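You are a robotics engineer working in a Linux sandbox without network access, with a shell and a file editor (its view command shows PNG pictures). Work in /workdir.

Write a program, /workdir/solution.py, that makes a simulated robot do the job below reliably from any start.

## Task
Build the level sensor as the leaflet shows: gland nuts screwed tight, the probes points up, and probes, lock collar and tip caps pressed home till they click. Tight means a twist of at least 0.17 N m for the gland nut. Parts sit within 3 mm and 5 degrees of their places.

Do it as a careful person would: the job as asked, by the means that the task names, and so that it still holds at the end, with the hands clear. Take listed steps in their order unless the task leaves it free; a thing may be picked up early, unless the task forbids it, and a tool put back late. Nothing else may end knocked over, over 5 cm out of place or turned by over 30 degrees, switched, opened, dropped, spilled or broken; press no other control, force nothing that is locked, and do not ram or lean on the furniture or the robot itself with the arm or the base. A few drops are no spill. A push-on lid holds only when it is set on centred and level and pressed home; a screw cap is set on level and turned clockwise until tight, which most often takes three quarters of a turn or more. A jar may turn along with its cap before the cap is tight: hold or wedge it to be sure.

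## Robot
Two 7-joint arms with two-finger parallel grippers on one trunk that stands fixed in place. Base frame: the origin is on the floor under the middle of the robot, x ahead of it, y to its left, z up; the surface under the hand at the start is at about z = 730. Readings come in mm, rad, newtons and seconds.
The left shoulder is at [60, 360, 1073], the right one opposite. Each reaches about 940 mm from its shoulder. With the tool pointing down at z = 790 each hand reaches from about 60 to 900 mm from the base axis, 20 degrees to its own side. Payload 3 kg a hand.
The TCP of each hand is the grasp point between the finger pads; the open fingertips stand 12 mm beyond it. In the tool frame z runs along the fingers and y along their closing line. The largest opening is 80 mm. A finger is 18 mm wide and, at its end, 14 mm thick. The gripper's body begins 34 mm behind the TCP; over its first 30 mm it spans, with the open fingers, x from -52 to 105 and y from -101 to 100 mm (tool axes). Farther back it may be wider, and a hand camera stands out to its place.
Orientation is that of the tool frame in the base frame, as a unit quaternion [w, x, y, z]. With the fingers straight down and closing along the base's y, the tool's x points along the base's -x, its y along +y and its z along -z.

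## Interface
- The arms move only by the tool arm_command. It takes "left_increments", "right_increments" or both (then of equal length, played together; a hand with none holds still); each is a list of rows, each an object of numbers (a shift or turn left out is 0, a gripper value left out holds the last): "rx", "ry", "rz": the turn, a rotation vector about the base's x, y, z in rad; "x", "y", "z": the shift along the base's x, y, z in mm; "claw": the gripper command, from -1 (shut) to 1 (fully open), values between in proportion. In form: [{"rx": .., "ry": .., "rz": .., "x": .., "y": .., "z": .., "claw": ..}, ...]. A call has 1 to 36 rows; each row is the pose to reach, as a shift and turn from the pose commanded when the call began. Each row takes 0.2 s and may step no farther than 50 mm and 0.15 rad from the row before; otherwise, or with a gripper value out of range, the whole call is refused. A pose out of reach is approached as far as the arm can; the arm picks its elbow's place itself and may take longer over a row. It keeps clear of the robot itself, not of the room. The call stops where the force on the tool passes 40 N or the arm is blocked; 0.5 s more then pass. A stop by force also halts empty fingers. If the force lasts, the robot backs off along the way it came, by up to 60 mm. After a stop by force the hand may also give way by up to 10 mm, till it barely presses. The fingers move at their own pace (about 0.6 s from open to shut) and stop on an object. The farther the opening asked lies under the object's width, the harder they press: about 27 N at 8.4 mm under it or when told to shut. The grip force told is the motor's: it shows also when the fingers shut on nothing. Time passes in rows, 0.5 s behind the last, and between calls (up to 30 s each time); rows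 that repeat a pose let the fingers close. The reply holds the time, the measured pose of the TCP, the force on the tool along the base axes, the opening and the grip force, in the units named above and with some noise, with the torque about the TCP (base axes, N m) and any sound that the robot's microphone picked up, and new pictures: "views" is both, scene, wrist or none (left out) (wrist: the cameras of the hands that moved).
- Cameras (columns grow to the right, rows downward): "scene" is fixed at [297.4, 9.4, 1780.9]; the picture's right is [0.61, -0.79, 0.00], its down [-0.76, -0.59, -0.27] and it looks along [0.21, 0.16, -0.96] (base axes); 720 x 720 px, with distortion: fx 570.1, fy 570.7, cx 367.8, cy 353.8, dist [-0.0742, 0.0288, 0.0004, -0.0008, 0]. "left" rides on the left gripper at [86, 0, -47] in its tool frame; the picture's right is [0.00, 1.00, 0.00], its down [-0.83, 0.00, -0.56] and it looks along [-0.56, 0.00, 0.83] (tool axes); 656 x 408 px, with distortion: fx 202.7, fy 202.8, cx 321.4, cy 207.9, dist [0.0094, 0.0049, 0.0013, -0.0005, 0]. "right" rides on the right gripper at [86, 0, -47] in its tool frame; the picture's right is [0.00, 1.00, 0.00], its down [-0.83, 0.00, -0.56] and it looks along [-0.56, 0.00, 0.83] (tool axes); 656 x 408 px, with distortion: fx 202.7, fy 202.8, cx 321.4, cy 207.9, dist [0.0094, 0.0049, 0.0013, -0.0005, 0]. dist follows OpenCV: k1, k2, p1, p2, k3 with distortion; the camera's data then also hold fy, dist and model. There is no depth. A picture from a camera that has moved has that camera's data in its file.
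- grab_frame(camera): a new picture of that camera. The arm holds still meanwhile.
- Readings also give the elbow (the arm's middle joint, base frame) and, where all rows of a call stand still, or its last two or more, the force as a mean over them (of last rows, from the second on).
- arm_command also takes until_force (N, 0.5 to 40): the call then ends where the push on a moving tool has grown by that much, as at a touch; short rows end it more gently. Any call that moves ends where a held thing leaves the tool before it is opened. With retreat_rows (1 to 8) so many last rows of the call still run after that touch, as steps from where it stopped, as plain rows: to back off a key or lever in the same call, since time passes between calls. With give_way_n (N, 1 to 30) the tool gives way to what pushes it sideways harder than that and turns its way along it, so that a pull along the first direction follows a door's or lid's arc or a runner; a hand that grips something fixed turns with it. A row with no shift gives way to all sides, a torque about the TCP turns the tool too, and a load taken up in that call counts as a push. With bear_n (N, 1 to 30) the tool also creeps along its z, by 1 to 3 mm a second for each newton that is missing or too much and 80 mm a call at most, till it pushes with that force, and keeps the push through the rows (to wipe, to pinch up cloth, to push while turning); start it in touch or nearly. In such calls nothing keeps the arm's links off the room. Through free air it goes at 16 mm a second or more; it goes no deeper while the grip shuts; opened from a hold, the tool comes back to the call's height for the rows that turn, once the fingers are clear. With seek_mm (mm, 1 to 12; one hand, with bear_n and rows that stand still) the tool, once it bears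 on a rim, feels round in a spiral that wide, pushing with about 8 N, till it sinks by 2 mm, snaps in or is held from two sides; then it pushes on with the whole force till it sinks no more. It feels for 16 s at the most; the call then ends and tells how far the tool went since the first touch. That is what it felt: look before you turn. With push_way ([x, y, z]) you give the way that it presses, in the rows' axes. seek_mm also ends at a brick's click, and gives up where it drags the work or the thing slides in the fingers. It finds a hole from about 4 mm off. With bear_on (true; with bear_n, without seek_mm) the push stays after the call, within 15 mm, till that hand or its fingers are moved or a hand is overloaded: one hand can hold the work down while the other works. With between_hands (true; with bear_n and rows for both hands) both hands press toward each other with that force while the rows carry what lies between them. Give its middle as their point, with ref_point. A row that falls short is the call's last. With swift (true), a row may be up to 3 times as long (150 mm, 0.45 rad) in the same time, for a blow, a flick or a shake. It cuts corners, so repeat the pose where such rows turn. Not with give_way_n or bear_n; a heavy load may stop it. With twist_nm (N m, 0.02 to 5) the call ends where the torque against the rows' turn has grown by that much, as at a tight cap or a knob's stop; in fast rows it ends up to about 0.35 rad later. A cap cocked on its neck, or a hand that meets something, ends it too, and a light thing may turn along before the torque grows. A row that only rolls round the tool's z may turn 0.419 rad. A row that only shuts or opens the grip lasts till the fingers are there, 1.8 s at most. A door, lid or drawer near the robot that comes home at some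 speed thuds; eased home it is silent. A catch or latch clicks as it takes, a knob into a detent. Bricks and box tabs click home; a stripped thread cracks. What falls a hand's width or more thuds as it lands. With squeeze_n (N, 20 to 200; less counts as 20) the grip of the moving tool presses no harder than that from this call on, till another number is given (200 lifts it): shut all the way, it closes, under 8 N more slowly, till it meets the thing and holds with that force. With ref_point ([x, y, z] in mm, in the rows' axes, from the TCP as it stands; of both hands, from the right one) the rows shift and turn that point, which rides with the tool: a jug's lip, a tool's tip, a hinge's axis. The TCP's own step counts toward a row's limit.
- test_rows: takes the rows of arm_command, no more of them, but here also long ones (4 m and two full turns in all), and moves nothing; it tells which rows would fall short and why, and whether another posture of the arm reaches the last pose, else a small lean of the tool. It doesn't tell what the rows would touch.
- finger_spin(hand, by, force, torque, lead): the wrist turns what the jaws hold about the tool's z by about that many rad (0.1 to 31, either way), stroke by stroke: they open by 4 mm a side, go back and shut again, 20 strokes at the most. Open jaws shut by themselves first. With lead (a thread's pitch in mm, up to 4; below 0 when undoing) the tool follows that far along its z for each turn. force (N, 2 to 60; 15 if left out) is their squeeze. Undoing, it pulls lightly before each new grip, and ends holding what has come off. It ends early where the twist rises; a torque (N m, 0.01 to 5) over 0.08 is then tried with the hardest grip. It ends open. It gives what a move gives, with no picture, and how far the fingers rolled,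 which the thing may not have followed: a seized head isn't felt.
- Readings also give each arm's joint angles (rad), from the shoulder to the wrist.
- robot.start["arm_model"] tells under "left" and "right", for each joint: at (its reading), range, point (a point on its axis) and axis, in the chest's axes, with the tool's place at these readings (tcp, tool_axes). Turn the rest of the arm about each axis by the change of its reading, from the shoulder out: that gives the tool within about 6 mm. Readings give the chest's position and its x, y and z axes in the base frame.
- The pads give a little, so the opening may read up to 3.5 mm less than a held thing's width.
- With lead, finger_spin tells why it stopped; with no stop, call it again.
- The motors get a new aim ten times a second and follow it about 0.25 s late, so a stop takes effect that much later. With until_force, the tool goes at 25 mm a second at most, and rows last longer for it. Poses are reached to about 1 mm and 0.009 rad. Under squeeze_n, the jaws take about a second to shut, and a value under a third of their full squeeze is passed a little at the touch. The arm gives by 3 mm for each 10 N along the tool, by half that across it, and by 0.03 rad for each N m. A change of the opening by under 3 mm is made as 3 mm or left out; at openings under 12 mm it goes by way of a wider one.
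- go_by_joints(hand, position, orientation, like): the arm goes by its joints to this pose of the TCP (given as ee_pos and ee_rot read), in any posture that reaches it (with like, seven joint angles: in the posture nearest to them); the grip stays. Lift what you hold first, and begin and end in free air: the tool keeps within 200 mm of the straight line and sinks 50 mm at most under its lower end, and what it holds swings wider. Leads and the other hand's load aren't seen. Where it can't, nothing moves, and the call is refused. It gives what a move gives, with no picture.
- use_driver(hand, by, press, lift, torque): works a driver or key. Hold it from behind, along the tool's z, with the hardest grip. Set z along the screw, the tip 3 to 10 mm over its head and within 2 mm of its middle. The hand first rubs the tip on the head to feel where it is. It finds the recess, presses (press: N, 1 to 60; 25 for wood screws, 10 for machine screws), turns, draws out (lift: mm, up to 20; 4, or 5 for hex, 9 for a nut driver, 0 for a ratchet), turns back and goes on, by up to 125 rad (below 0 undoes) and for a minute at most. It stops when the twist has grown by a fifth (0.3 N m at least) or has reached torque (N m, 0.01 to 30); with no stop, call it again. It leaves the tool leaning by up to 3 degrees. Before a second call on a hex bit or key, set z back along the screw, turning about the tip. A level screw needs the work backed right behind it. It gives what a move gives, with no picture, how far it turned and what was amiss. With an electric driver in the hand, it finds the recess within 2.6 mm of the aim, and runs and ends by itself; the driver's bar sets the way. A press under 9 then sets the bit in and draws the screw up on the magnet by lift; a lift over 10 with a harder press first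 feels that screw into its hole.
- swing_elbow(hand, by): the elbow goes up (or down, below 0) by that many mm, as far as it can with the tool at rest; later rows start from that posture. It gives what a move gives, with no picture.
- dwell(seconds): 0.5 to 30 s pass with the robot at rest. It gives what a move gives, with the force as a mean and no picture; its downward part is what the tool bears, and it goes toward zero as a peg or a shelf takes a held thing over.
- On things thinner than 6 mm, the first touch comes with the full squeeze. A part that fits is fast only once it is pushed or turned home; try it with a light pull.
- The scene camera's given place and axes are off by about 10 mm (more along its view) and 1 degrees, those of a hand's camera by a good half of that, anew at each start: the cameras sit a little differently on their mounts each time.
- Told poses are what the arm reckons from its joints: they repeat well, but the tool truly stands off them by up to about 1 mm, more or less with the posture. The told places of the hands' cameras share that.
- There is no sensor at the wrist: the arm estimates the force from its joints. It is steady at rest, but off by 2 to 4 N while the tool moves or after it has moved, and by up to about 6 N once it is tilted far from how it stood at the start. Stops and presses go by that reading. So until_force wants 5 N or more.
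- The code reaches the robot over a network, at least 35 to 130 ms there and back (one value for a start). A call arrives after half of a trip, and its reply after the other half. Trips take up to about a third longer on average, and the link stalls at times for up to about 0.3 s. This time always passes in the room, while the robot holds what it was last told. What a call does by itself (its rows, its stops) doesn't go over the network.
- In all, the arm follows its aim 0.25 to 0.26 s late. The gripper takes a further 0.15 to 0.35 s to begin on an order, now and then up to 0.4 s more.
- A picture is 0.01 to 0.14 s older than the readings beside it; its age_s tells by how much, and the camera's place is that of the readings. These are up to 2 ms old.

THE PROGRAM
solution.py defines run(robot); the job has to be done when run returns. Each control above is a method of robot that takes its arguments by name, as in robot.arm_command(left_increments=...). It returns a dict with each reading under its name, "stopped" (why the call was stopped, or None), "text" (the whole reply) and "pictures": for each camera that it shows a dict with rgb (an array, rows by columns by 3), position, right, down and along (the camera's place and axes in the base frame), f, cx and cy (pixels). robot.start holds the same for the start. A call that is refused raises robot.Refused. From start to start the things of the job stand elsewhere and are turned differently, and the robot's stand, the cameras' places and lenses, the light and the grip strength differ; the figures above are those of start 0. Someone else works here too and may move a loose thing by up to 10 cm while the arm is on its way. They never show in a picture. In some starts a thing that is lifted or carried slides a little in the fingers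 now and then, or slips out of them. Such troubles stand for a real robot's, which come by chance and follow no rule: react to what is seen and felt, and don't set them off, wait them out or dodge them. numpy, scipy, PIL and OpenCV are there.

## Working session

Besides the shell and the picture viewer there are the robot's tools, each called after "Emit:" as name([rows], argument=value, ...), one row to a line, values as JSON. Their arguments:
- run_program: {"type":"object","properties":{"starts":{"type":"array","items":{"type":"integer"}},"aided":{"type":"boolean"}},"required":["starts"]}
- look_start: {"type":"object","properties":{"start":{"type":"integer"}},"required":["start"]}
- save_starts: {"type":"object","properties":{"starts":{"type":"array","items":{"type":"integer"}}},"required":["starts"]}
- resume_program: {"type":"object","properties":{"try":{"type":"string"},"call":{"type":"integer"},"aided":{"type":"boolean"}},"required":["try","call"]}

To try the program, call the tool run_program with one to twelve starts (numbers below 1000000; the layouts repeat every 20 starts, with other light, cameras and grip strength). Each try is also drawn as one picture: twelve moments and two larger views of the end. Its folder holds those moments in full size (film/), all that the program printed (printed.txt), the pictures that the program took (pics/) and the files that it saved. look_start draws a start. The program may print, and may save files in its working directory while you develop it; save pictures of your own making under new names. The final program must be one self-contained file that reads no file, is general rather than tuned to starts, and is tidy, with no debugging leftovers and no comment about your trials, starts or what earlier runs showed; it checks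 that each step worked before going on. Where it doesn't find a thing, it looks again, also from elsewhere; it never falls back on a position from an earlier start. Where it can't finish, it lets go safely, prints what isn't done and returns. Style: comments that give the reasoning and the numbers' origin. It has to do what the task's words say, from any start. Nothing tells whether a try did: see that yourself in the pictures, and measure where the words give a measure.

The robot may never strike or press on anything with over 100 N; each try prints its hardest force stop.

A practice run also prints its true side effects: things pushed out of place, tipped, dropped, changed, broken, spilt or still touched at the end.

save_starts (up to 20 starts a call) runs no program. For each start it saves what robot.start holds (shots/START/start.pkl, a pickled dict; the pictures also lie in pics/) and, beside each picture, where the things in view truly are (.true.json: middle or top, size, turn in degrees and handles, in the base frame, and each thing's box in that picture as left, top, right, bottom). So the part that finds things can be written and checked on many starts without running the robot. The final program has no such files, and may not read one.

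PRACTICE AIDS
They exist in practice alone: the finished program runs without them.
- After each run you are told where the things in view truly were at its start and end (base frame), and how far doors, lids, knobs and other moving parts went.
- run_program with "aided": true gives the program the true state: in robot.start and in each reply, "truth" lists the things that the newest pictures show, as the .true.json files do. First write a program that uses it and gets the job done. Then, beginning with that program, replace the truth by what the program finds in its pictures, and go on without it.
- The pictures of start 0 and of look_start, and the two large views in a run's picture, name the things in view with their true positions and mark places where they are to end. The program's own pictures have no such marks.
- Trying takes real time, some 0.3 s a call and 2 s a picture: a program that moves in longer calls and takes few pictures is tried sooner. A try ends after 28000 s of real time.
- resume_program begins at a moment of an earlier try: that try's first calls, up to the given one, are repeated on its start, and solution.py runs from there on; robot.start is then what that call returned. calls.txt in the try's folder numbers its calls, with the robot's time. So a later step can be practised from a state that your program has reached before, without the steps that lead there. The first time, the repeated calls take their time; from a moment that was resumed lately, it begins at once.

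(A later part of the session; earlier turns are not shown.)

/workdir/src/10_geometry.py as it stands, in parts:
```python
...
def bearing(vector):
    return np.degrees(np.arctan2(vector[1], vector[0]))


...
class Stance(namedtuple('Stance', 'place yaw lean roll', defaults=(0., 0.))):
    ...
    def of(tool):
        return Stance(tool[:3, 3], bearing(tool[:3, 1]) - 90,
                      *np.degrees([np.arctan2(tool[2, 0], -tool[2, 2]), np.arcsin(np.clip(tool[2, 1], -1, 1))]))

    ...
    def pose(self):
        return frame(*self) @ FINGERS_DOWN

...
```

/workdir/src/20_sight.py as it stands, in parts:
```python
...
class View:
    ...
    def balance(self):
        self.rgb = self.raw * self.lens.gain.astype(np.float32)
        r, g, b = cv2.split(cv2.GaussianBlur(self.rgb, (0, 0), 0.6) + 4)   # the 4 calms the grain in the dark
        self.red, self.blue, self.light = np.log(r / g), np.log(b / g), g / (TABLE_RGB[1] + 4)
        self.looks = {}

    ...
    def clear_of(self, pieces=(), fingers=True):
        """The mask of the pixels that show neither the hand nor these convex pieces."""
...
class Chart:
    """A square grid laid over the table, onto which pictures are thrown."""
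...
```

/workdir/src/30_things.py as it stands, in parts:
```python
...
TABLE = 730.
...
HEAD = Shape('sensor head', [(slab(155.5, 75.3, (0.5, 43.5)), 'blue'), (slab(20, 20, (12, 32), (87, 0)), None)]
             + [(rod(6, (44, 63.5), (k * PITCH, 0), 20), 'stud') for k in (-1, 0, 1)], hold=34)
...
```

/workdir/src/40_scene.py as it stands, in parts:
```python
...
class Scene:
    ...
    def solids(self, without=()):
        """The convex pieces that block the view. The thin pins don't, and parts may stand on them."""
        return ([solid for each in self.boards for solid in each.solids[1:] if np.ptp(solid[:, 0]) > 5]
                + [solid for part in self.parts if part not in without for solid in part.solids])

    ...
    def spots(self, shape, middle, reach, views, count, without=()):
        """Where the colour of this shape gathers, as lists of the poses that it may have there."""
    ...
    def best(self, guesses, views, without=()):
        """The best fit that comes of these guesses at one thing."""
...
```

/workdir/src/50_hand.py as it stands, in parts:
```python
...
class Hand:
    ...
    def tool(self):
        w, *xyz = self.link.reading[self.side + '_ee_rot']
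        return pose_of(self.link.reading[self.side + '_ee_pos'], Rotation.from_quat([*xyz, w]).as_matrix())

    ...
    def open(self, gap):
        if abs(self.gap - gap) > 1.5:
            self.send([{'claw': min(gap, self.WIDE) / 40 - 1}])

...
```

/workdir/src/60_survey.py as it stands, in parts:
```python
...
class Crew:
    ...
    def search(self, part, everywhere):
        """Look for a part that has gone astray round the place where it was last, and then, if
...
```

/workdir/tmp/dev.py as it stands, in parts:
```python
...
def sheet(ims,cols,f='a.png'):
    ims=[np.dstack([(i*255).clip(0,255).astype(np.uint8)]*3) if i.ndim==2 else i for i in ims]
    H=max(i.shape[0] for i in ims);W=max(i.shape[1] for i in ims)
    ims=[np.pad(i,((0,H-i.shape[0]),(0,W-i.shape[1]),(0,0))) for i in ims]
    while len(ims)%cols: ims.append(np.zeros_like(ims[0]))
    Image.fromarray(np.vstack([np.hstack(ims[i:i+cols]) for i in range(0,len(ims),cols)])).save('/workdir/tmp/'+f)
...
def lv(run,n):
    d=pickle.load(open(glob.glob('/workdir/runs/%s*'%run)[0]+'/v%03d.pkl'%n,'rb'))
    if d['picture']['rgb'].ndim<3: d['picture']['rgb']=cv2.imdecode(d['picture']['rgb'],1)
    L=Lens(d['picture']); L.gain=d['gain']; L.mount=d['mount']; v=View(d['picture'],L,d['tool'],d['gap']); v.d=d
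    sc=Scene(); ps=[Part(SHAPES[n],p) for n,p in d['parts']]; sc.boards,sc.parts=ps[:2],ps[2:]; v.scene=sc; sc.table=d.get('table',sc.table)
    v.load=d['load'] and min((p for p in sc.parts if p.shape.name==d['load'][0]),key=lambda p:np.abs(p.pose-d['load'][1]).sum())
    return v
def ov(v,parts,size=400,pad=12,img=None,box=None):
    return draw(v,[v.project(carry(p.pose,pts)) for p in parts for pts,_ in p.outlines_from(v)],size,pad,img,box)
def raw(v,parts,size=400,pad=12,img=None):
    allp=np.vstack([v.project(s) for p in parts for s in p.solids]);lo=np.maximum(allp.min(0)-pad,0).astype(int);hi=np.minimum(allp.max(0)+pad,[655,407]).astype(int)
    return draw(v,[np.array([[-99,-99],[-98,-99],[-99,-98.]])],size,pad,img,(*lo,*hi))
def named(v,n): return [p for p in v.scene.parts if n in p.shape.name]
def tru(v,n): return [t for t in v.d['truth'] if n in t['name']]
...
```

```bash
cd /workdir; grep 'best.*head\|SURVEY' runs/017_start23/log.txt | cut -c1-150 | head -24; grep -B6 -A3 'passed its limit' runs/017_start29/log.txt | cut -c1-220; grep -v 'fit(track)\|  look\|track True' runs/017_start35/log.txt | sed -n '/== probe on the outer stud go 0/,$p' | cut -c1-200 | awk '!/test:/ || c++<6' | head -120
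```

```text
  48.4 #37   best 0.13 sensor head [616.3 176.1 753.2] t11 err [-49.7  -2.9  -8.8] truetilt 0
  48.4 #37   best 0.13 sensor head [615.8 171.7 753.6] t16 err [-50.2  -7.3  -8.4] truetilt 0
  48.4 #37   best 0.15 sensor head [619.4 136.9 751.3] t7 err [-46.6 -42.1 -10.7] truetilt 0
 103.5 #75   best 0.12 sensor head [616.3 177.2 752.7] t10 err [-49.7  -1.8  -9.3] truetilt 0
 103.5 #75   best 0.13 sensor head [615.6 171.4 753.6] t17 err [-50.4  -7.6  -8.4] truetilt 0
 103.5 #75   best 0.15 sensor head [617.7 218.9 745.1] t12 err [-48.3  39.9 -16.9] truetilt 0
 155.6 #112   best 0.12 sensor head [616.5 180.9 750. ] t10 err [-49.5   1.9 -12. ] truetilt 0
 155.6 #112   best 0.12 sensor head [616.5 180.9 750. ] t10 err [-49.5   1.9 -12. ] truetilt 0
 155.6 #112   best 0.15 sensor head [617.3 219.1 745.9] t8 err [-48.7  40.1 -16.1] truetilt 0
 203.8 #146   best 0.12 sensor head [618.3 179.2 750.1] t11 err [-47.7   0.2 -11.9] truetilt 0
 203.8 #146   best 0.13 sensor head [620.3 219.  745.8] t11 err [-45.7  40.  -16.2] truetilt 0
 203.8 #146   best 0.16 sensor head [617.  137.7 755.1] t3 err [-49.  -41.3  -6.9] truetilt 0
 254.7 #182   best 0.12 sensor head [618.  180.6 751.6] t10 err [-48.    1.6 -10.4] truetilt 0
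 254.7 #182   best 0.12 sensor head [615.4 169.6 755.9] t20 err [-50.6  -9.4  -6.1] truetilt 0
 254.7 #182   best 0.13 sensor head [620.9 219.7 746.3] t11 err [-45.1  40.7 -15.7] truetilt 0
 303.8 #217   best 0.12 sensor head [616.1 182.3 752.5] t11 err [-49.9   3.3  -9.5] truetilt 0
 303.8 #217   best 0.16 sensor head [615.1 138.2 757.2] t5 err [-50.9 -40.8  -4.8] truetilt 0
 303.8 #217   best 0.13 sensor head [618.2 221.  748.7] t9 err [-47.8  42.  -13.3] truetilt 0
 352.6 #252   best 0.11 sensor head [617.8 185.9 749.9] t16 err [-48.2   6.9 -12.1] truetilt 0
 352.6 #252   best 0.16 sensor head [616.1 138.1 758.1] t6 err [-49.9 -40.9  -3.9] truetilt 0
 352.6 #252   best 0.13 sensor head [618.8 220.2 747.1] t10 err [-47.2  41.2 -14.9] truetilt 0
 401.9 #287   best 0.12 sensor head [616.7 183.3 752.4] t12 err [-49.3   4.3  -9.6] truetilt 0
 401.9 #287   best 0.11 sensor head [617.7 188.7 749.8] t19 err [-48.3   9.7 -12.2] truetilt 0
 401.9 #287   best 0.72 sensor head [657.4 179.7 751.9] t1 err [ -8.6   0.7 -10.1] truetilt 0
 210.2 #161   offer 
 215.9 #165   look v041 left [420.1 135.1 830.9] 0 -1 q [ 0.6  0.2 -0.1  2.7  0.   0.3  0.5]
 215.9 #165   regard steady 0.69 z 0.76 free 0.81 dfoot [0.2 0.3 0.2] dlean 0.6 err [0.6 0.4 0.2] truetilt 0
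 215.9 #165     fit(track) 0.73 sensor head d [-0.1 -0.1  0. ] 
 215.9 #165   track True [420.1 214.6 730. ] -179.7 []
 223.6 #170   lay 
 223.6 #171     arm_command 9 [420.1, 214.6, 786.5] [1.5, -0.9, 0.9] 39.8 stopped in row 3 (left hand): the force on the tool passed its limit at 40 N (the readings are from after the stop); the commanded pose is now the
 226.2 #172   release [420.1 214.5 786.5] 1 -0
 226.2 #172 == gasket go 1 
 229.5 #177   look v042 left [445.4 214.5 849.2] 0 -0 q [ 0.6  0.1 -0.2  2.7  0.   0.4  0.3]
 925.8 #479 == probe on the outer stud go 0 
 936.8 #489   best 0.72 probe [689.9 549.6 842.5] t0 err [-0.1 -0.4  0.5] truetilt 0
 936.8 #489   plan left probe 235 1
 936.8 #489   pick probe [689.9 549.6 842.5] t0 
 945.6 #495     fit(pick) 0.63 probe d [-0.  -0.1  0. ] 
 951.5 #500   take probe [690.5 550.4 842.5] t0 left gap 3.1 stance [691.  549.9 923.2] -30 -0 0 grip [  1.4   0.  180.2] up -0
 951.5 #500   offer 
 957.6 #504   regard steady 0.54 z 0.00 free 0.00 dfoot [ 0.9  0.1 -0. ] dlean -0.1 err [  0.5 -27.5  19.2] truetilt 20
 964.3 #509   click 
 973.7 #514 MISHAP in click the probe on the outer stud did not click
 973.7 #514 == probe on the outer stud go 1 
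 973.7 #514   offer 
 975.6 #518   regard steady 0.60 z 0.00 free 0.00 dfoot [ 0.3 -0.4 -0. ] dlean 0.0 err [  0.3 -26.4  19.4] truetilt 19
 982.4 #523   click 
 986.8 #525 MISHAP in click the probe slipped out of the fingers
 986.8 #525 == probe on the outer stud go 2 
 986.8 #525   search probe [481.2 133.9 856.9] t0 {'everywhere': False}
 988.2 #528     arm_command 0 [480.7, 132.2, 984.9] [0.4, -0.3, -1.8] 80.0 None thud 
1014.0 #548   best 0.69 probe [465.2 142.7 785. ] t90 err [ 0.2 -1.3  0. ] truetilt 90
1014.0 #548   best 0.16 probe [605.  -13.1 802.8] t137 err [  31.  -149.1  -62.2] truetilt 0
1014.0 #548   best 0.34 probe [520. 111. 785.] t90 err [ 55. -33.   0.] truetilt 90
1014.0 #548   best 0.20 probe [ 616.2 -101.9  741. ] t90 err [  42.2 -237.9 -124. ] truetilt 0
1014.0 #548   best 0.38 probe [518.9 156.8 785. ] t90 err [53.9 12.8  0. ] truetilt 90
1033.5 #562   best 0.54 probe [465.4 142.9 785. ] t90 err [ 0.4 -1.1  0. ] truetilt 90
1055.8 #579     fit(find_point) 0.51 probe d [ 0.5 -0.4 -0. ] axis -79
1055.8 #579     fit(find_point) 0.45 probe d [ 0.2  0.8 -0.3] axis 101
1063.3 #586   found_in None clicks 2 0
1080.5 #600     swing_elbow 0 [446.7, 138.1, 875.5] [1.0, 0.0, -0.7] 80.0 None  
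1082.2 #601   best 0.54 probe [465.2 143.  785. ] t90 err [ 0.2 -1.   0. ] truetilt 90
1108.6 #619     swing_elbow 0 [449.6, -14.7, 806.4] [0.6, -1.3, -0.2] 80.0 None  
1110.2 #620     fit(find_point) 0.62 probe d [ 0.8 -0.7  0.4] axis -79
1110.2 #620     fit(find_point) 0.54 probe d [ 0.4 -0.2  0.2] axis 101
1110.2 #620   plan left probe 152 25
1110.2 #620   pick probe [466.  142.3 785.4] t90 
1117.1 #626     fit(pick) 0.53 probe d [-0.4 -0.6  0. ] 
1123.1 #631   take probe [466.2 141.9 785.4] t90 left gap 3.1 stance [478.5  77.8 786.9] -79 48 -0 grip [109.3   0.  123.3] up -42
1123.1 #631   offer 
1128.5 #635   regard steady 0.85 z 0.00 free 0.00 dfoot [-0.2  0.6  0.1] dlean 0.0 err [0.7 0.5 2.3] truetilt 0
1135.2 #640   click 
1136.6 #642     arm_command 15.0 [482.8, 137.3, 932.8] [-0.9, 0.5, 1.3] 3.1 stopped in row 11 (left hand): TOUCH snap 
1140.3 #643   release [481.4 136.8 932.8] -89 -43
1140.3 #643 == probe on the outer stud go 3 
1148.9 #651 DONE probe on the outer stud
1148.9 #651 STATE 8
1148.9 #651 == yellow sleeve on the outer stud go 0 
1174.5 #670   best 0.74 yellow sleeve [ 695.2 -190.4  799.5] t0 err [ 0.2 -0.4 -0.5] truetilt 0
1174.5 #670   plan right yellow sleeve 508 16
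1174.5 #670   pick yellow sleeve [ 695.2 -190.4  799.5] t0 
1179.8 #675     fit(pick) 0.75 yellow sleeve d [0.2 0.4 0. ] 
1185.8 #680   take yellow sleeve [ 694.3 -189.3  799.5] t0 right gap 10.9 stance [ 694.6 -189.3  856.5] 60 -0 0 grip [  0.2   0.  118. ] up 0
1185.8 #680   offer 
1187.2 #683     arm_command 0 [567.5, 4.9, 906.1] [-0.5, -1.7, -0.7] 0.0 stopped in row 11 (right hand): the held thing left the tool; the commanded pose is now the measured one  
1192.0 #684 MISHAP in follow the yellow sleeve slipped out of the fingers
1192.0 #684 == yellow sleeve on the outer stud go 1 
1192.0 #684   search yellow sleeve [567.4   4.4 849.1] t0 {'everywhere': False}
1212.3 #705     swing_elbow 0 [543.4, 12.0, 941.2] [0.4, -0.2, -0.4] 79.6 None  
1217.1 #709   best 0.72 yellow sleeve [569.3  30.4 735.8] t90 err [ 0.3 -0.6 -0.2] truetilt 90
1239.6 #722   best 0.80 yellow sleeve [569.3  30.7 735.8] t90 err [ 0.3 -0.3 -0.2] truetilt 90
1247.7 #729   found_in None clicks 3 0
1274.3 #743   best 0.80 yellow sleeve [569.1  30.8 735.8] t90 err [ 0.1 -0.2 -0.2] truetilt 90
1274.3 #743   plan right yellow sleeve 40 34
1274.3 #743   pick yellow sleeve [569.1  30.8 735.8] t90 
1286.5 #749     fit(pick) 0.77 yellow sleeve d [ 0.3 -0.2  0. ] 
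1292.4 #754   take yellow sleeve [569.8  30.7 735.8] t90 right gap 10.1 stance [570.8  25.6 743. ] 100 -0 0 grip [55.8  0.   7.2] up -90
1292.4 #754   offer 
1300.0 #758   regard steady 0.73 z 0.78 free 0.73 dfoot [ 0.  -0.   0.6] dlean -0.3 err [-0.3  0.1  0.3] truetilt 180
1305.0 #761   lay 
1308.0 #763     arm_command 0 [476.3, 140.0, 974.9] [-2.3, -0.8, 0.1] 20.3 None thud 
1309.1 #763   release [476.3 140.  974.9] 135 90
1309.1 #763 == yellow sleeve on the outer stud go 2 
1318.1 #771   found_in (array([-0.2,  0.2, -0.6]), 't0.4', 'err [-0.  -0.4 -0.6] truetilt 180') clicks 3 0
1318.1 #771 DONE yellow sleeve on the outer stud
1318.1 #771 STATE 9
1318.1 #771 == red sleeve in the middle go 0 
1330.2 #781   best 0.73 red sleeve [ 695.  -245.8  799.6] t0 err [ 0.  -0.8 -0.4] truetilt 0
1330.2 #781   plan right red sleeve 516 16
1330.2 #781   pick red sleeve [ 695.  -245.8  799.6] t0 
1339.1 #787     fit(pick) 0.63 red sleeve d [0.2 0.2 0. ] 
1345.0 #792   take red sleeve [ 694.3 -245.2  799.6] t0 right gap 10.9 stance [ 694.5 -245.   857. ] 60 -0 0 grip [  0.6   0.  118.4] up -0
1345.0 #792   offer 
1351.6 #796   regard steady 0.75 z 0.82 free 0.81 dfoot [-0.9 -0.5  0. ] dlean 0.2 err [ 0.5  0.3 -1.1] truetilt 0
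1358.5 #801   lay 
1367.3 #803   release [528.3 138.8 933.7] 120 0
1367.3 #803 == red sleeve in the middle go 1 
1374.6 #811   found_in (array([ 0. ,  1.5, -0.6]), 't0.2', 'err [ 0.2  0.2 -0.6] truetilt 1') clicks 3 0
1374.6 #811 DONE red sleeve in the middle
1374.6 #811 STATE 10
1374.6 #811 == green sleeve at the cable gland go 0 
1387.2 #821   best 0.81 green sleeve [ 480.4 -371.6  790.7] t0 err [-0.6 -0.6 -0.3] truetilt 0
1387.2 #821   plan right green sleeve 600 17
1387.2 #821   plan left green sleeve 177 32
1387.2 #821   pick green sleeve [ 480.4 -371.6  790.7] t0 
1396.4 #827     fit(pick) 0.83 green sleeve d [0.4 0.2 0. ] 
1402.3 #832   take green sleeve [ 480.9 -371.4  790.7] t0 right gap 10.5 stance [ 481.2 -370.9  848.3] 60 -0 0 grip [  1.6   0.  118.6] up -1
1402.3 #832   offer 
1409.6 #836   regard steady 0.79 z 0.83 free 0.83 dfoot [-1.3 -0.1  0. ] dlean 0.3 err [ 0.8  0.3 -0.5] truetilt 0
1416.4 #841   lay 
1423.0 #843   release [575.3 137.3 976.8] 60 -0
1423.0 #843 == green sleeve at the cable gland go 1 
1429.5 #851   found_in (array([ 0.7,  0.6, -0.6]), 't0.3', 'err [ 0.8 -0.7 -0.6] truetilt 0') clicks 3 0
1429.5 #851 DONE green sleeve at the cable gland
1429.5 #851 STATE 11
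1429.5 #851 == spacer bar go 0 
1438.5 #858   best 0.72 spacer bar [ 625.1 -115.6  754.9] t4 err [ 0.1 -0.6 -0.1] truetilt 0
1438.5 #858   plan right spacer bar 34 10
1438.5 #858   pick spacer bar [ 625.1 -115.6  754.9] t4 
1442.9 #863     fit(pick) 0.65 spacer bar d [0.2 0.7 0. ] 
1448.8 #868   take spacer bar [ 625.7 -114.9  755. ] t0 right gap 21.4 stance [ 625.7 -114.2  761.1] 90 0 0 grip [ 0.7  0.  10.6] up -0
1448.8 #868   offer 
1449.8 #871     arm_command 0 [526.0, 216.5, 1001.7] [0.2, 1.2, 0.5] 0.0 stopped in row 20 (right hand): the held thing left the tool; the commanded pose is now the measured one thud 
1456.4 #872 MISHAP in follow the spacer bar slipped out of the fingers
1456.4 #872 == spacer bar go 1 
1456.4 #872   search spacer bar [526.7 216.6 995.6] t0 {'everywhere': False}
1493.9 #900   best 0.78 spacer bar [524.3 187.4 733.8] t7 err [ 0.3 -0.6 -0.2] truetilt 180
1493.9 #900   best 0.00 spacer bar [553.1 153.7 789.4] t51 err [ 29.1 -34.3  55.4] truetilt 180
1493.9 #900   best 0.00 spacer bar [502.9 151.  787.6] t26 err [-21.1 -37.   53.6] truetilt 180
1493.9 #900   best 0.39 spacer bar [529.4 188.3 737.4] t18 err [5.4 0.3 3.4] truetilt 180
1493.9 #900   best 0.00 spacer bar [457.  131.3 789.6] t52 err [-67.  -56.7  55.6] truetilt 180
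1509.6 #909   best 0.66 spacer bar [539.7 176.1 720.2] t16 err [ 15.7 -11.9 -13.8] truetilt 180
1518.3 #916   found_in None clicks 3 0
```

```bash
cd /workdir; grep -A8 '951.5 #500   take' runs/017_start35/log.txt | cut -c1-200; sed -n 495,516p runs/017_start35/calls.txt | cut -c1-220; grep -v 'fit(track)\|track True' runs/017_start35/log.txt | sed -n '/1493.9 #900   best 0.78/,$p' | cut -c1-200 | awk '!/test:/ || c++<6' | head -40; cat > tmp/t32.py <<'EOF'
exec(open('/workdir/tmp/dev.py').read())
import re
L=open('/workdir/runs/017_start35/log.txt').read()
n=int(re.search(r'957.6 #504   look v(\d+)',L).group(1))
ims=[]
for k in (n-1,n,n+1):
    v=lv('017_start35',k); print(k,v.tool[:3,3],tru(v,'probe'))
    ims.append(ov(v,named(v,'probe'),656,box=(0,0,655,407)))
    ims.append(raw(v,named(v,'probe'),656,pad=2000))
sheet(ims,2)
EOF
python tmp/t32.py
```

```text
 951.5 #500   take probe [690.5 550.4 842.5] t0 left gap 3.1 stance [691.  549.9 923.2] -30 -0 0 grip [  1.4   0.  180.2] up -0
 951.5 #500   offer 
 957.6 #504   look v093 left [482.2 134.1 993.9] -89 -0 q [-0.2 -0.1  0.7  2.4  0.1  0.8 -1.2]
 957.6 #504   regard steady 0.54 z 0.00 free 0.00 dfoot [ 0.9  0.1 -0. ] dlean -0.1 err [  0.5 -27.5  19.2] truetilt 20
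 957.6 #504     fit(track) 0.80 sensor head d [-0.1 -0.   0. ] 
 957.6 #504   track True [528.  134.8 730. ] 0.9 [array([ 46.6,  -0.4, 234.4]), array([  0.2,   1.6, 234.5])]
 964.3 #509   click 
 973.7 #514 MISHAP in click the probe on the outer stud did not click
 973.7 #514 == probe on the outer stud go 1 
495 945.6 s grab_frame
496 946.6 s arm_command
497 947.6 s arm_command
498 948.6 s arm_command
499 950.4 s arm_command
500 951.5 s arm_command
501 951.6 s test_rows
502 952.8 s arm_command
503 957.6 s arm_command
504 957.6 s grab_frame
505 958.6 s arm_command
506 959.6 s arm_command
507 960.6 s arm_command
508 961.5 s arm_command
509 964.3 s arm_command
510 965.7 s arm_command
511 968.6 s arm_command
512 970.4 s arm_command
513 972.2 s arm_command
514 973.7 s arm_command
515 973.8 s test_rows
516 974.6 s arm_command
1493.9 #900   best 0.78 spacer bar [524.3 187.4 733.8] t7 err [ 0.3 -0.6 -0.2] truetilt 180
1493.9 #900   best 0.00 spacer bar [553.1 153.7 789.4] t51 err [ 29.1 -34.3  55.4] truetilt 180
1493.9 #900   best 0.00 spacer bar [502.9 151.  787.6] t26 err [-21.1 -37.   53.6] truetilt 180
1493.9 #900   best 0.39 spacer bar [529.4 188.3 737.4] t18 err [5.4 0.3 3.4] truetilt 180
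1493.9 #900   best 0.00 spacer bar [457.  131.3 789.6] t52 err [-67.  -56.7  55.6] truetilt 180
1500.5 #904   look v168 left [557.8 312.7 798.1] 75 0 q [ 0.1  0.4  0.   2.4 -0.   0.4  1.4]
1509.6 #909   look v169 left [463.7 222.2 816.8] -30 0 q [ 0.2  0.2  0.1  2.6 -0.1  0.3 -0.1]
1509.6 #909   best 0.66 spacer bar [539.7 176.1 720.2] t16 err [ 15.7 -11.9 -13.8] truetilt 180
1515.2 #913   look v170 left [ 550.2  123.7 1019.4] -30 0 q [ 0.3  0.   0.2  2.2 -0.   0.9 -0.1]
1518.3 #916   look v171 left [ 521.5  111.  1020. ] -105 0 q [ 0.3 -0.   0.2  2.2  0.   0.9 -1.3]
1518.3 #916   found_in None clicks 3 0
1524.7 #920   look v172 left [557.4 243.2 784.8] -105 0 q [ 0.2  0.4  0.   2.3 -0.1  0.4 -1.6]
1534.1 #925   look v173 left [413.9 209.3 784.4] -195 -0 q [ 0.3  0.3  0.1  2.7 -0.1  0.2 -3. ]
1534.1 #925   best 0.18 spacer bar [542.2 171.7 724.2] t19 err [ 18.2 -16.3  -9.8] truetilt 180
1534.1 #925 MISHAP in build_in the spacer bar is not where it was
1534.1 #925 == spacer bar go 2 
1534.1 #925   search spacer bar [539.7 176.1 720.2] t16 {'everywhere': False}
1543.5 #929   look v174 left [ 375.8  376.1 1110. ] -0 -0 q [-0.5 -0.8  0.4  2.7  0.3  1.3 -0.3]
1545.6 #932   look v175 right [ 374.9 -172.8 1109.5] 0 0 q [ 0.6 -0.6 -0.1  2.5 -0.   1.2  0.6]
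1551.5 #938   look v176 left [557.5 193.3 942.5] 45 0 q [-0.8  0.2  1.1  2.3 -0.3  0.8  1.3]
1558.4 #943   look v177 left [529.4 193.6 943. ] -60 0 q [-0.8  0.1  1.2  2.4 -0.2  0.7 -0.6]
1564.3 #948   look v178 left [490.1 126.1 942.4] -135 -0 q [-0.7  0.1  1.1  2.4 -0.1  0.7 -1.8]
1570.1 #953   look v179 left [479.3 211.1 943.1] -210 0 q [-0.4 -0.1  0.8  2.6  0.2  0.7 -3.4]
1570.1 #953   best 0.83 spacer bar [524.3 187.5 733.6] t4 err [ 0.3 -0.5 -0.4] truetilt 180
1570.1 #953   best 0.00 spacer bar [503.6 150.1 789.1] t46 err [-20.4 -37.9  55.1] truetilt 180
1570.1 #953   best 0.00 spacer bar [549.4 160.4 776.2] t40 err [ 25.4 -27.6  42.2] truetilt 180
1570.1 #953   best 0.00 spacer bar [595.  138.1 807.1] t56 err [ 71.  -49.9  73.1] truetilt 180
1570.1 #953   best 0.00 spacer bar [516.2 108.9 774.6] t37 err [ -7.8 -79.1  40.6] truetilt 180
1578.6 #958   look v180 left [574.2 237.1 817. ] -135 -0 q [-0.4  0.5  0.6  2.3 -0.5  0.5 -1.8]
1583.0 #962   look v181 left [489.3 248.6 797. ] -60 0 q [-0.1  0.3  0.3  2.6 -0.4  0.3 -0.5]
1583.0 #962   best 0.52 spacer bar [524.3 187.2 735. ] t7 err [ 0.3 -0.8  1. ] truetilt 180
1588.0 #966   look v182 left [ 540.7  112.5 1019.5] -60 0 q [-0.1  0.   0.6  2.2 -0.   0.9 -0.6]
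1591.1 #969   look v183 left [ 510.4  117.1 1020.3] -135 -0 q [-0.1 -0.1  0.5  2.3  0.   0.9 -1.9]
1591.1 #969   found_in None clicks 3 0
1596.4 #973   look v184 left [573.4 236.2 816.9] -135 0 q [-0.2  0.4  0.4  2.3 -0.3  0.5 -1.9]
1600.7 #977   look v185 left [489.3 248.  799.2] -60 0 q [ 0.1  0.3  0.1  2.6 -0.2  0.3 -0.7]
1600.7 #977   best 0.77 spacer bar [523.  186.3 737.3] t28 err [-1.  -1.7  3.3] truetilt 180
1600.7 #977   plan left spacer bar 0 inf
1600.7 #977   plan right spacer bar 0 inf
1600.7 #977   make_room spacer bar [523.  186.3 737.3] t28 
92 [690.8 550.2 944.6] [{'name': 'ground probe', 'centre': [690.0, 550.0, 842.0], 'size': [4.0, 4.0, 199.0], 'yaw': -90.0, 'tilt': 0, 'foot_top_z': [743.0, 942.0]}, {'name': 'ground probe', 'centre': [528.0, 136.0, 865.0], 'size': [4.0, 4.0, 199.0], 'yaw': -149.0, 'tilt': 0, 'foot_top_z': [766.0, 965.0]}, {'name': 'ground probe', 'centre': [574.0, 136.0, 865.0], 'size': [4.0, 4.0, 199.0], 'yaw': -138.0, 'tilt': 0, 'foot_top_z': [766.0, 965.0]}]
93 [482.2 134.1 993.9] [{'name': 'ground probe', 'centre': [482.0, 163.0, 894.0], 'size': [4.0, 4.0, 199.0], 'yaw': -152.0, 'tilt': 20, 'foot_top_z': [800.0, 989.0]}, {'name': 'ground probe', 'centre': [528.0, 136.0, 865.0], 'size': [4.0, 4.0, 199.0], 'yaw': -149.0, 'tilt': 0, 'foot_top_z': [766.0, 965.0]}, {'name': 'ground probe', 'centre': [574.0, 136.0, 865.0], 'size': [4.0, 4.0, 199.0], 'yaw': -138.0, 'tilt': 0, 'foot_top_z': [766.0, 965.0]}]
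94 [482.  133.2 993.1] [{'name': 'ground probe', 'centre': [481.0, 161.0, 893.0], 'size': [4.0, 4.0, 199.0], 'yaw': -152.0, 'tilt': 19, 'foot_top_z': [798.0, 988.0]}, {'name': 'ground probe', 'centre': [528.0, 136.0, 865.0], 'size': [4.0, 4.0, 199.0], 'yaw': -149.0, 'tilt': 0, 'foot_top_z': [766.0, 965.0]}, {'name': 'ground probe', 'centre': [574.0, 136.0, 865.0], 'size': [4.0, 4.0, 199.0], 'yaw': -138.0, 'tilt': 0, 'foot_top_z': [766.0, 965.0]}]
```

View /workdir/tmp/a.png

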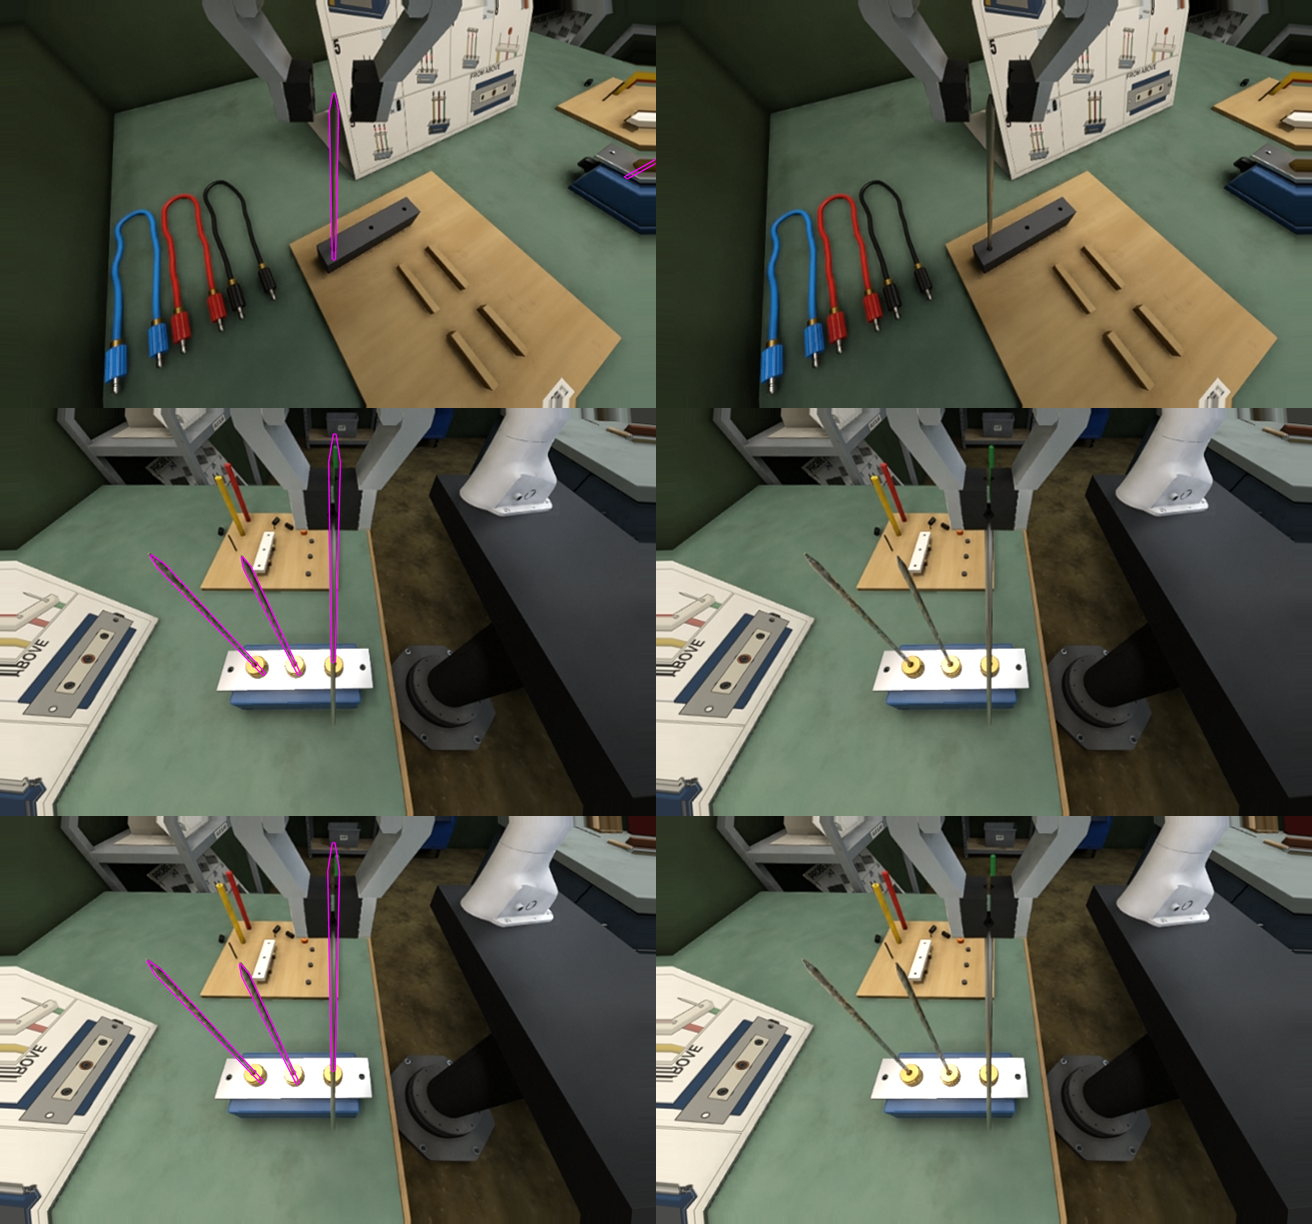

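```bash
cd /workdir; grep -h 'regard' runs/01[3-7]_*/log.txt | python -c "
import sys,re
n=0
for l in sys.stdin:
    m=re.search(r'dfoot \[(.*?)\].*err \[(.*?)\] truetilt (\d+)',l)
    if not m: continue
    n+=1
    d=[float(x) for x in m[1].split()]; e=[float(x) for x in m[2].split()]; t=int(m[3])%180
    if max(map(abs,d+e))>2.5 or 3<t<177: print(l.strip()[:170])
print(n)
"; cat > tmp/t33.py <<'EOF'
exec(open('/workdir/tmp/dev.py').read())
vs=[lv('017_start23',k) for k in range(1,11)]
last=lv('017_start23',11)
for v in vs: v.lens.gain=(last if v.d['side']==last.d['side'] else lv('017_start23',12)).lens.gain; v.balance()
sc=vs[-1].scene; lf=named(vs[-1],'leaflet')[0]; print(lf.pose)
ims=[]
for v in vs:
    m=v.clear_of([lf.solids[0]]); im=(v.rgb*(0.4+0.6*m[...,None])).astype(np.uint8)[::-1,::-1]; ims.append(cv2.resize(im,None,fx=.6,fy=.6))
sheet(ims,3)
EOF
python tmp/t33.py
```

```text
393.1 #245   regard steady 0.64 z 0.72 free 0.73 dfoot [-3.8  0.2 -2. ] dlean 15.1 err [-2.1  1.2 -1.3] truetilt 0
100.6 #82   regard steady 0.46 z 0.79 free 0.79 dfoot [ 0.1 -0.1  4.7] dlean 0.2 err [ 0.1 -0.9 -0.3] truetilt 0
382.8 #317   regard steady 0.50 z 0.67 free 0.89 dfoot [-3.5  0.4  2. ] dlean 0.7 err [-1.2  3.4 -1.5] truetilt 0
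228.2 #191   regard steady 0.28 z 0.65 free 0.52 dfoot [0.  0.3 6.8] dlean 0.4 err [ 0.1 -0.2  0.2] truetilt 0
759.2 #329   regard steady 0.67 z 0.70 free 0.73 dfoot [ 0.8 -0.  -1.1] dlean -3.3 err [0.5 0.9 2.9] truetilt 1
847.8 #414   regard steady 0.21 z 0.72 free 0.76 dfoot [ 1.1 -0.  -2.9] dlean -3.8 err [0.2 0.3 3.1] truetilt 1
875.1 #422   regard steady 0.85 z 0.89 free 0.89 dfoot [-1.  -0.5 -0. ] dlean 0.3 err [0.2 0.6 3.5] truetilt 1
1600.5 #1013   regard steady 0.28 z 0.43 free 0.61 dfoot [-2.4 -0.1 -0.4] dlean -1.4 err [0.2 2.  4.4] truetilt 1
1013.7 #602   regard steady 0.79 z 0.87 free 0.87 dfoot [-14.2  -0.3   7. ] dlean 4.3 err [-0.  -5.7 -7.3] truetilt 1
1023.2 #602   regard steady 0.75 z 0.89 free 0.89 dfoot [-3.8  0.2  5.1] dlean 2.0 err [-0.6  1.3 -5.3] truetilt 1
1138.7 #689   regard steady 0.62 z 0.74 free 0.80 dfoot [-2.7 -0.3  5.8] dlean 1.0 err [-1.   1.8 -6.1] truetilt 0
1563.5 #988   regard steady 0.19 z 0.52 free 0.79 dfoot [-2.5 -0.5  3. ] dlean -8.2 err [-0.7  0.6 -1.5] truetilt 36
1348.0 #579   regard steady 0.73 z 0.82 free 0.84 dfoot [-2.5 -0.2  5.4] dlean 0.9 err [-0.3  1.6 -5.8] truetilt 0
1628.2 #794   regard steady 0.19 z 0.36 free 0.49 dfoot [0.  0.2 8.7] dlean 0.0 err [-2.3  9.5 -0.6] truetilt 1
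413.4 #335   regard steady 0.62 z 0.63 free 0.84 dfoot [ 0.1 -0.2  0. ] dlean -0.0 err [-0.1  0.  -0.1] truetilt 7
989.2 #545   regard steady 0.62 z 0.69 free 0.76 dfoot [-29.5  -0.6  -4.5] dlean 9.3 err [ -0.2 -13.2   3.4] truetilt 0
173.8 #146   regard steady 0.23 z 0.57 free 0.60 dfoot [-0.1 -0.4  3.5] dlean 1.0 err [ 0.4 -0.2 -0.4] truetilt 1
1189.1 #769   regard steady 0.58 z 0.62 free 0.70 dfoot [ 2.4  0.8 -0. ] dlean -0.7 err [ 0.1  0.3 11.9] truetilt 0
1293.9 #854   regard steady 0.90 z 0.91 free 0.92 dfoot [-1.7  0.4 -0. ] dlean 0.4 err [-0.5 -4.7 -0.6] truetilt 2
1588.2 #971   regard steady 0.68 z 0.68 free 0.70 dfoot [-0.6 -0.1  0. ] dlean 0.5 err [-1.   0.8 -0.3] truetilt 7
1246.8 #708   regard steady 0.68 z 0.70 free 0.71 dfoot [-0.3 -0.3 -0. ] dlean 0.5 err [-0.4 -0.5  0.3] truetilt 6
957.6 #504   regard steady 0.54 z 0.00 free 0.00 dfoot [ 0.9  0.1 -0. ] dlean -0.1 err [  0.5 -27.5  19.2] truetilt 20
975.6 #518   regard steady 0.60 z 0.00 free 0.00 dfoot [ 0.3 -0.4 -0. ] dlean 0.0 err [  0.3 -26.4  19.4] truetilt 19
224
[[  1.    -0.02   0.   791.69]
 [  0.02   1.     0.   218.48]
 [  0.     0.     1.   730.  ]
 [  0.     0.     0.     1.  ]]
```

View /workdir/tmp/a.png

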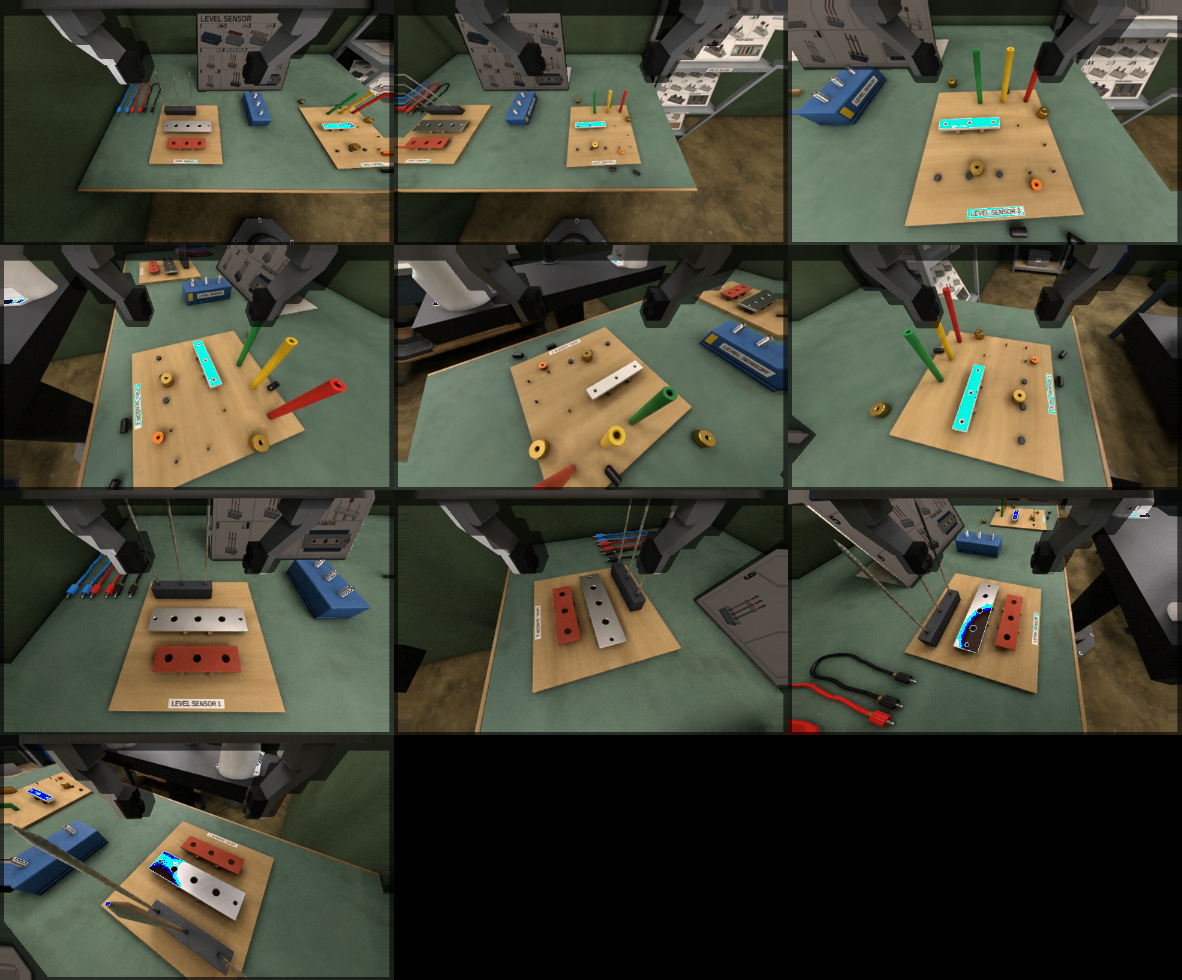

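```bash
cd /workdir; cat > tmp/t33.py <<'EOF'
exec(open('/workdir/tmp/dev.py').read())
vs=[lv('017_start23',k) for k in range(1,11)]
for v in vs:
    o=[lv('017_start23',k) for k in (11,12)]; o=[x for x in o if x.d['side']==v.d['side']][0]
    v.lens.gain=o.lens.gain; v.lens.mount=o.lens.mount; v.balance()
sc=vs[-1].scene; lf=named(vs[-1],'leaflet')[0]
mid=(sc.boards[0].middle+sc.boards[1].middle)/2
for g in sc.spots(HEAD,mid,400,vs,3): print(g[0].middle,bearing(g[0].pose[:,0]), sc.best(g,vs).score)
ch=Chart(mid,400,4); masks=[v.clear_of([lf.solids[0]]) for v in vs]
sheet([cv2.resize(ch.of('blue',TABLE+z,vs,masks)[::-1,::-1],None,fx=2,fy=2) for z in (4,22,40)],3)
EOF
python tmp/t33.py
```

```text
[613.14 190.74 751.5 ] 90.0 0.12882599920417231
[613.14 174.74 751.5 ] 90.0 0.1293613722741827
[613.14 158.74 751.5 ] 95.0 0.1522310408370911
```

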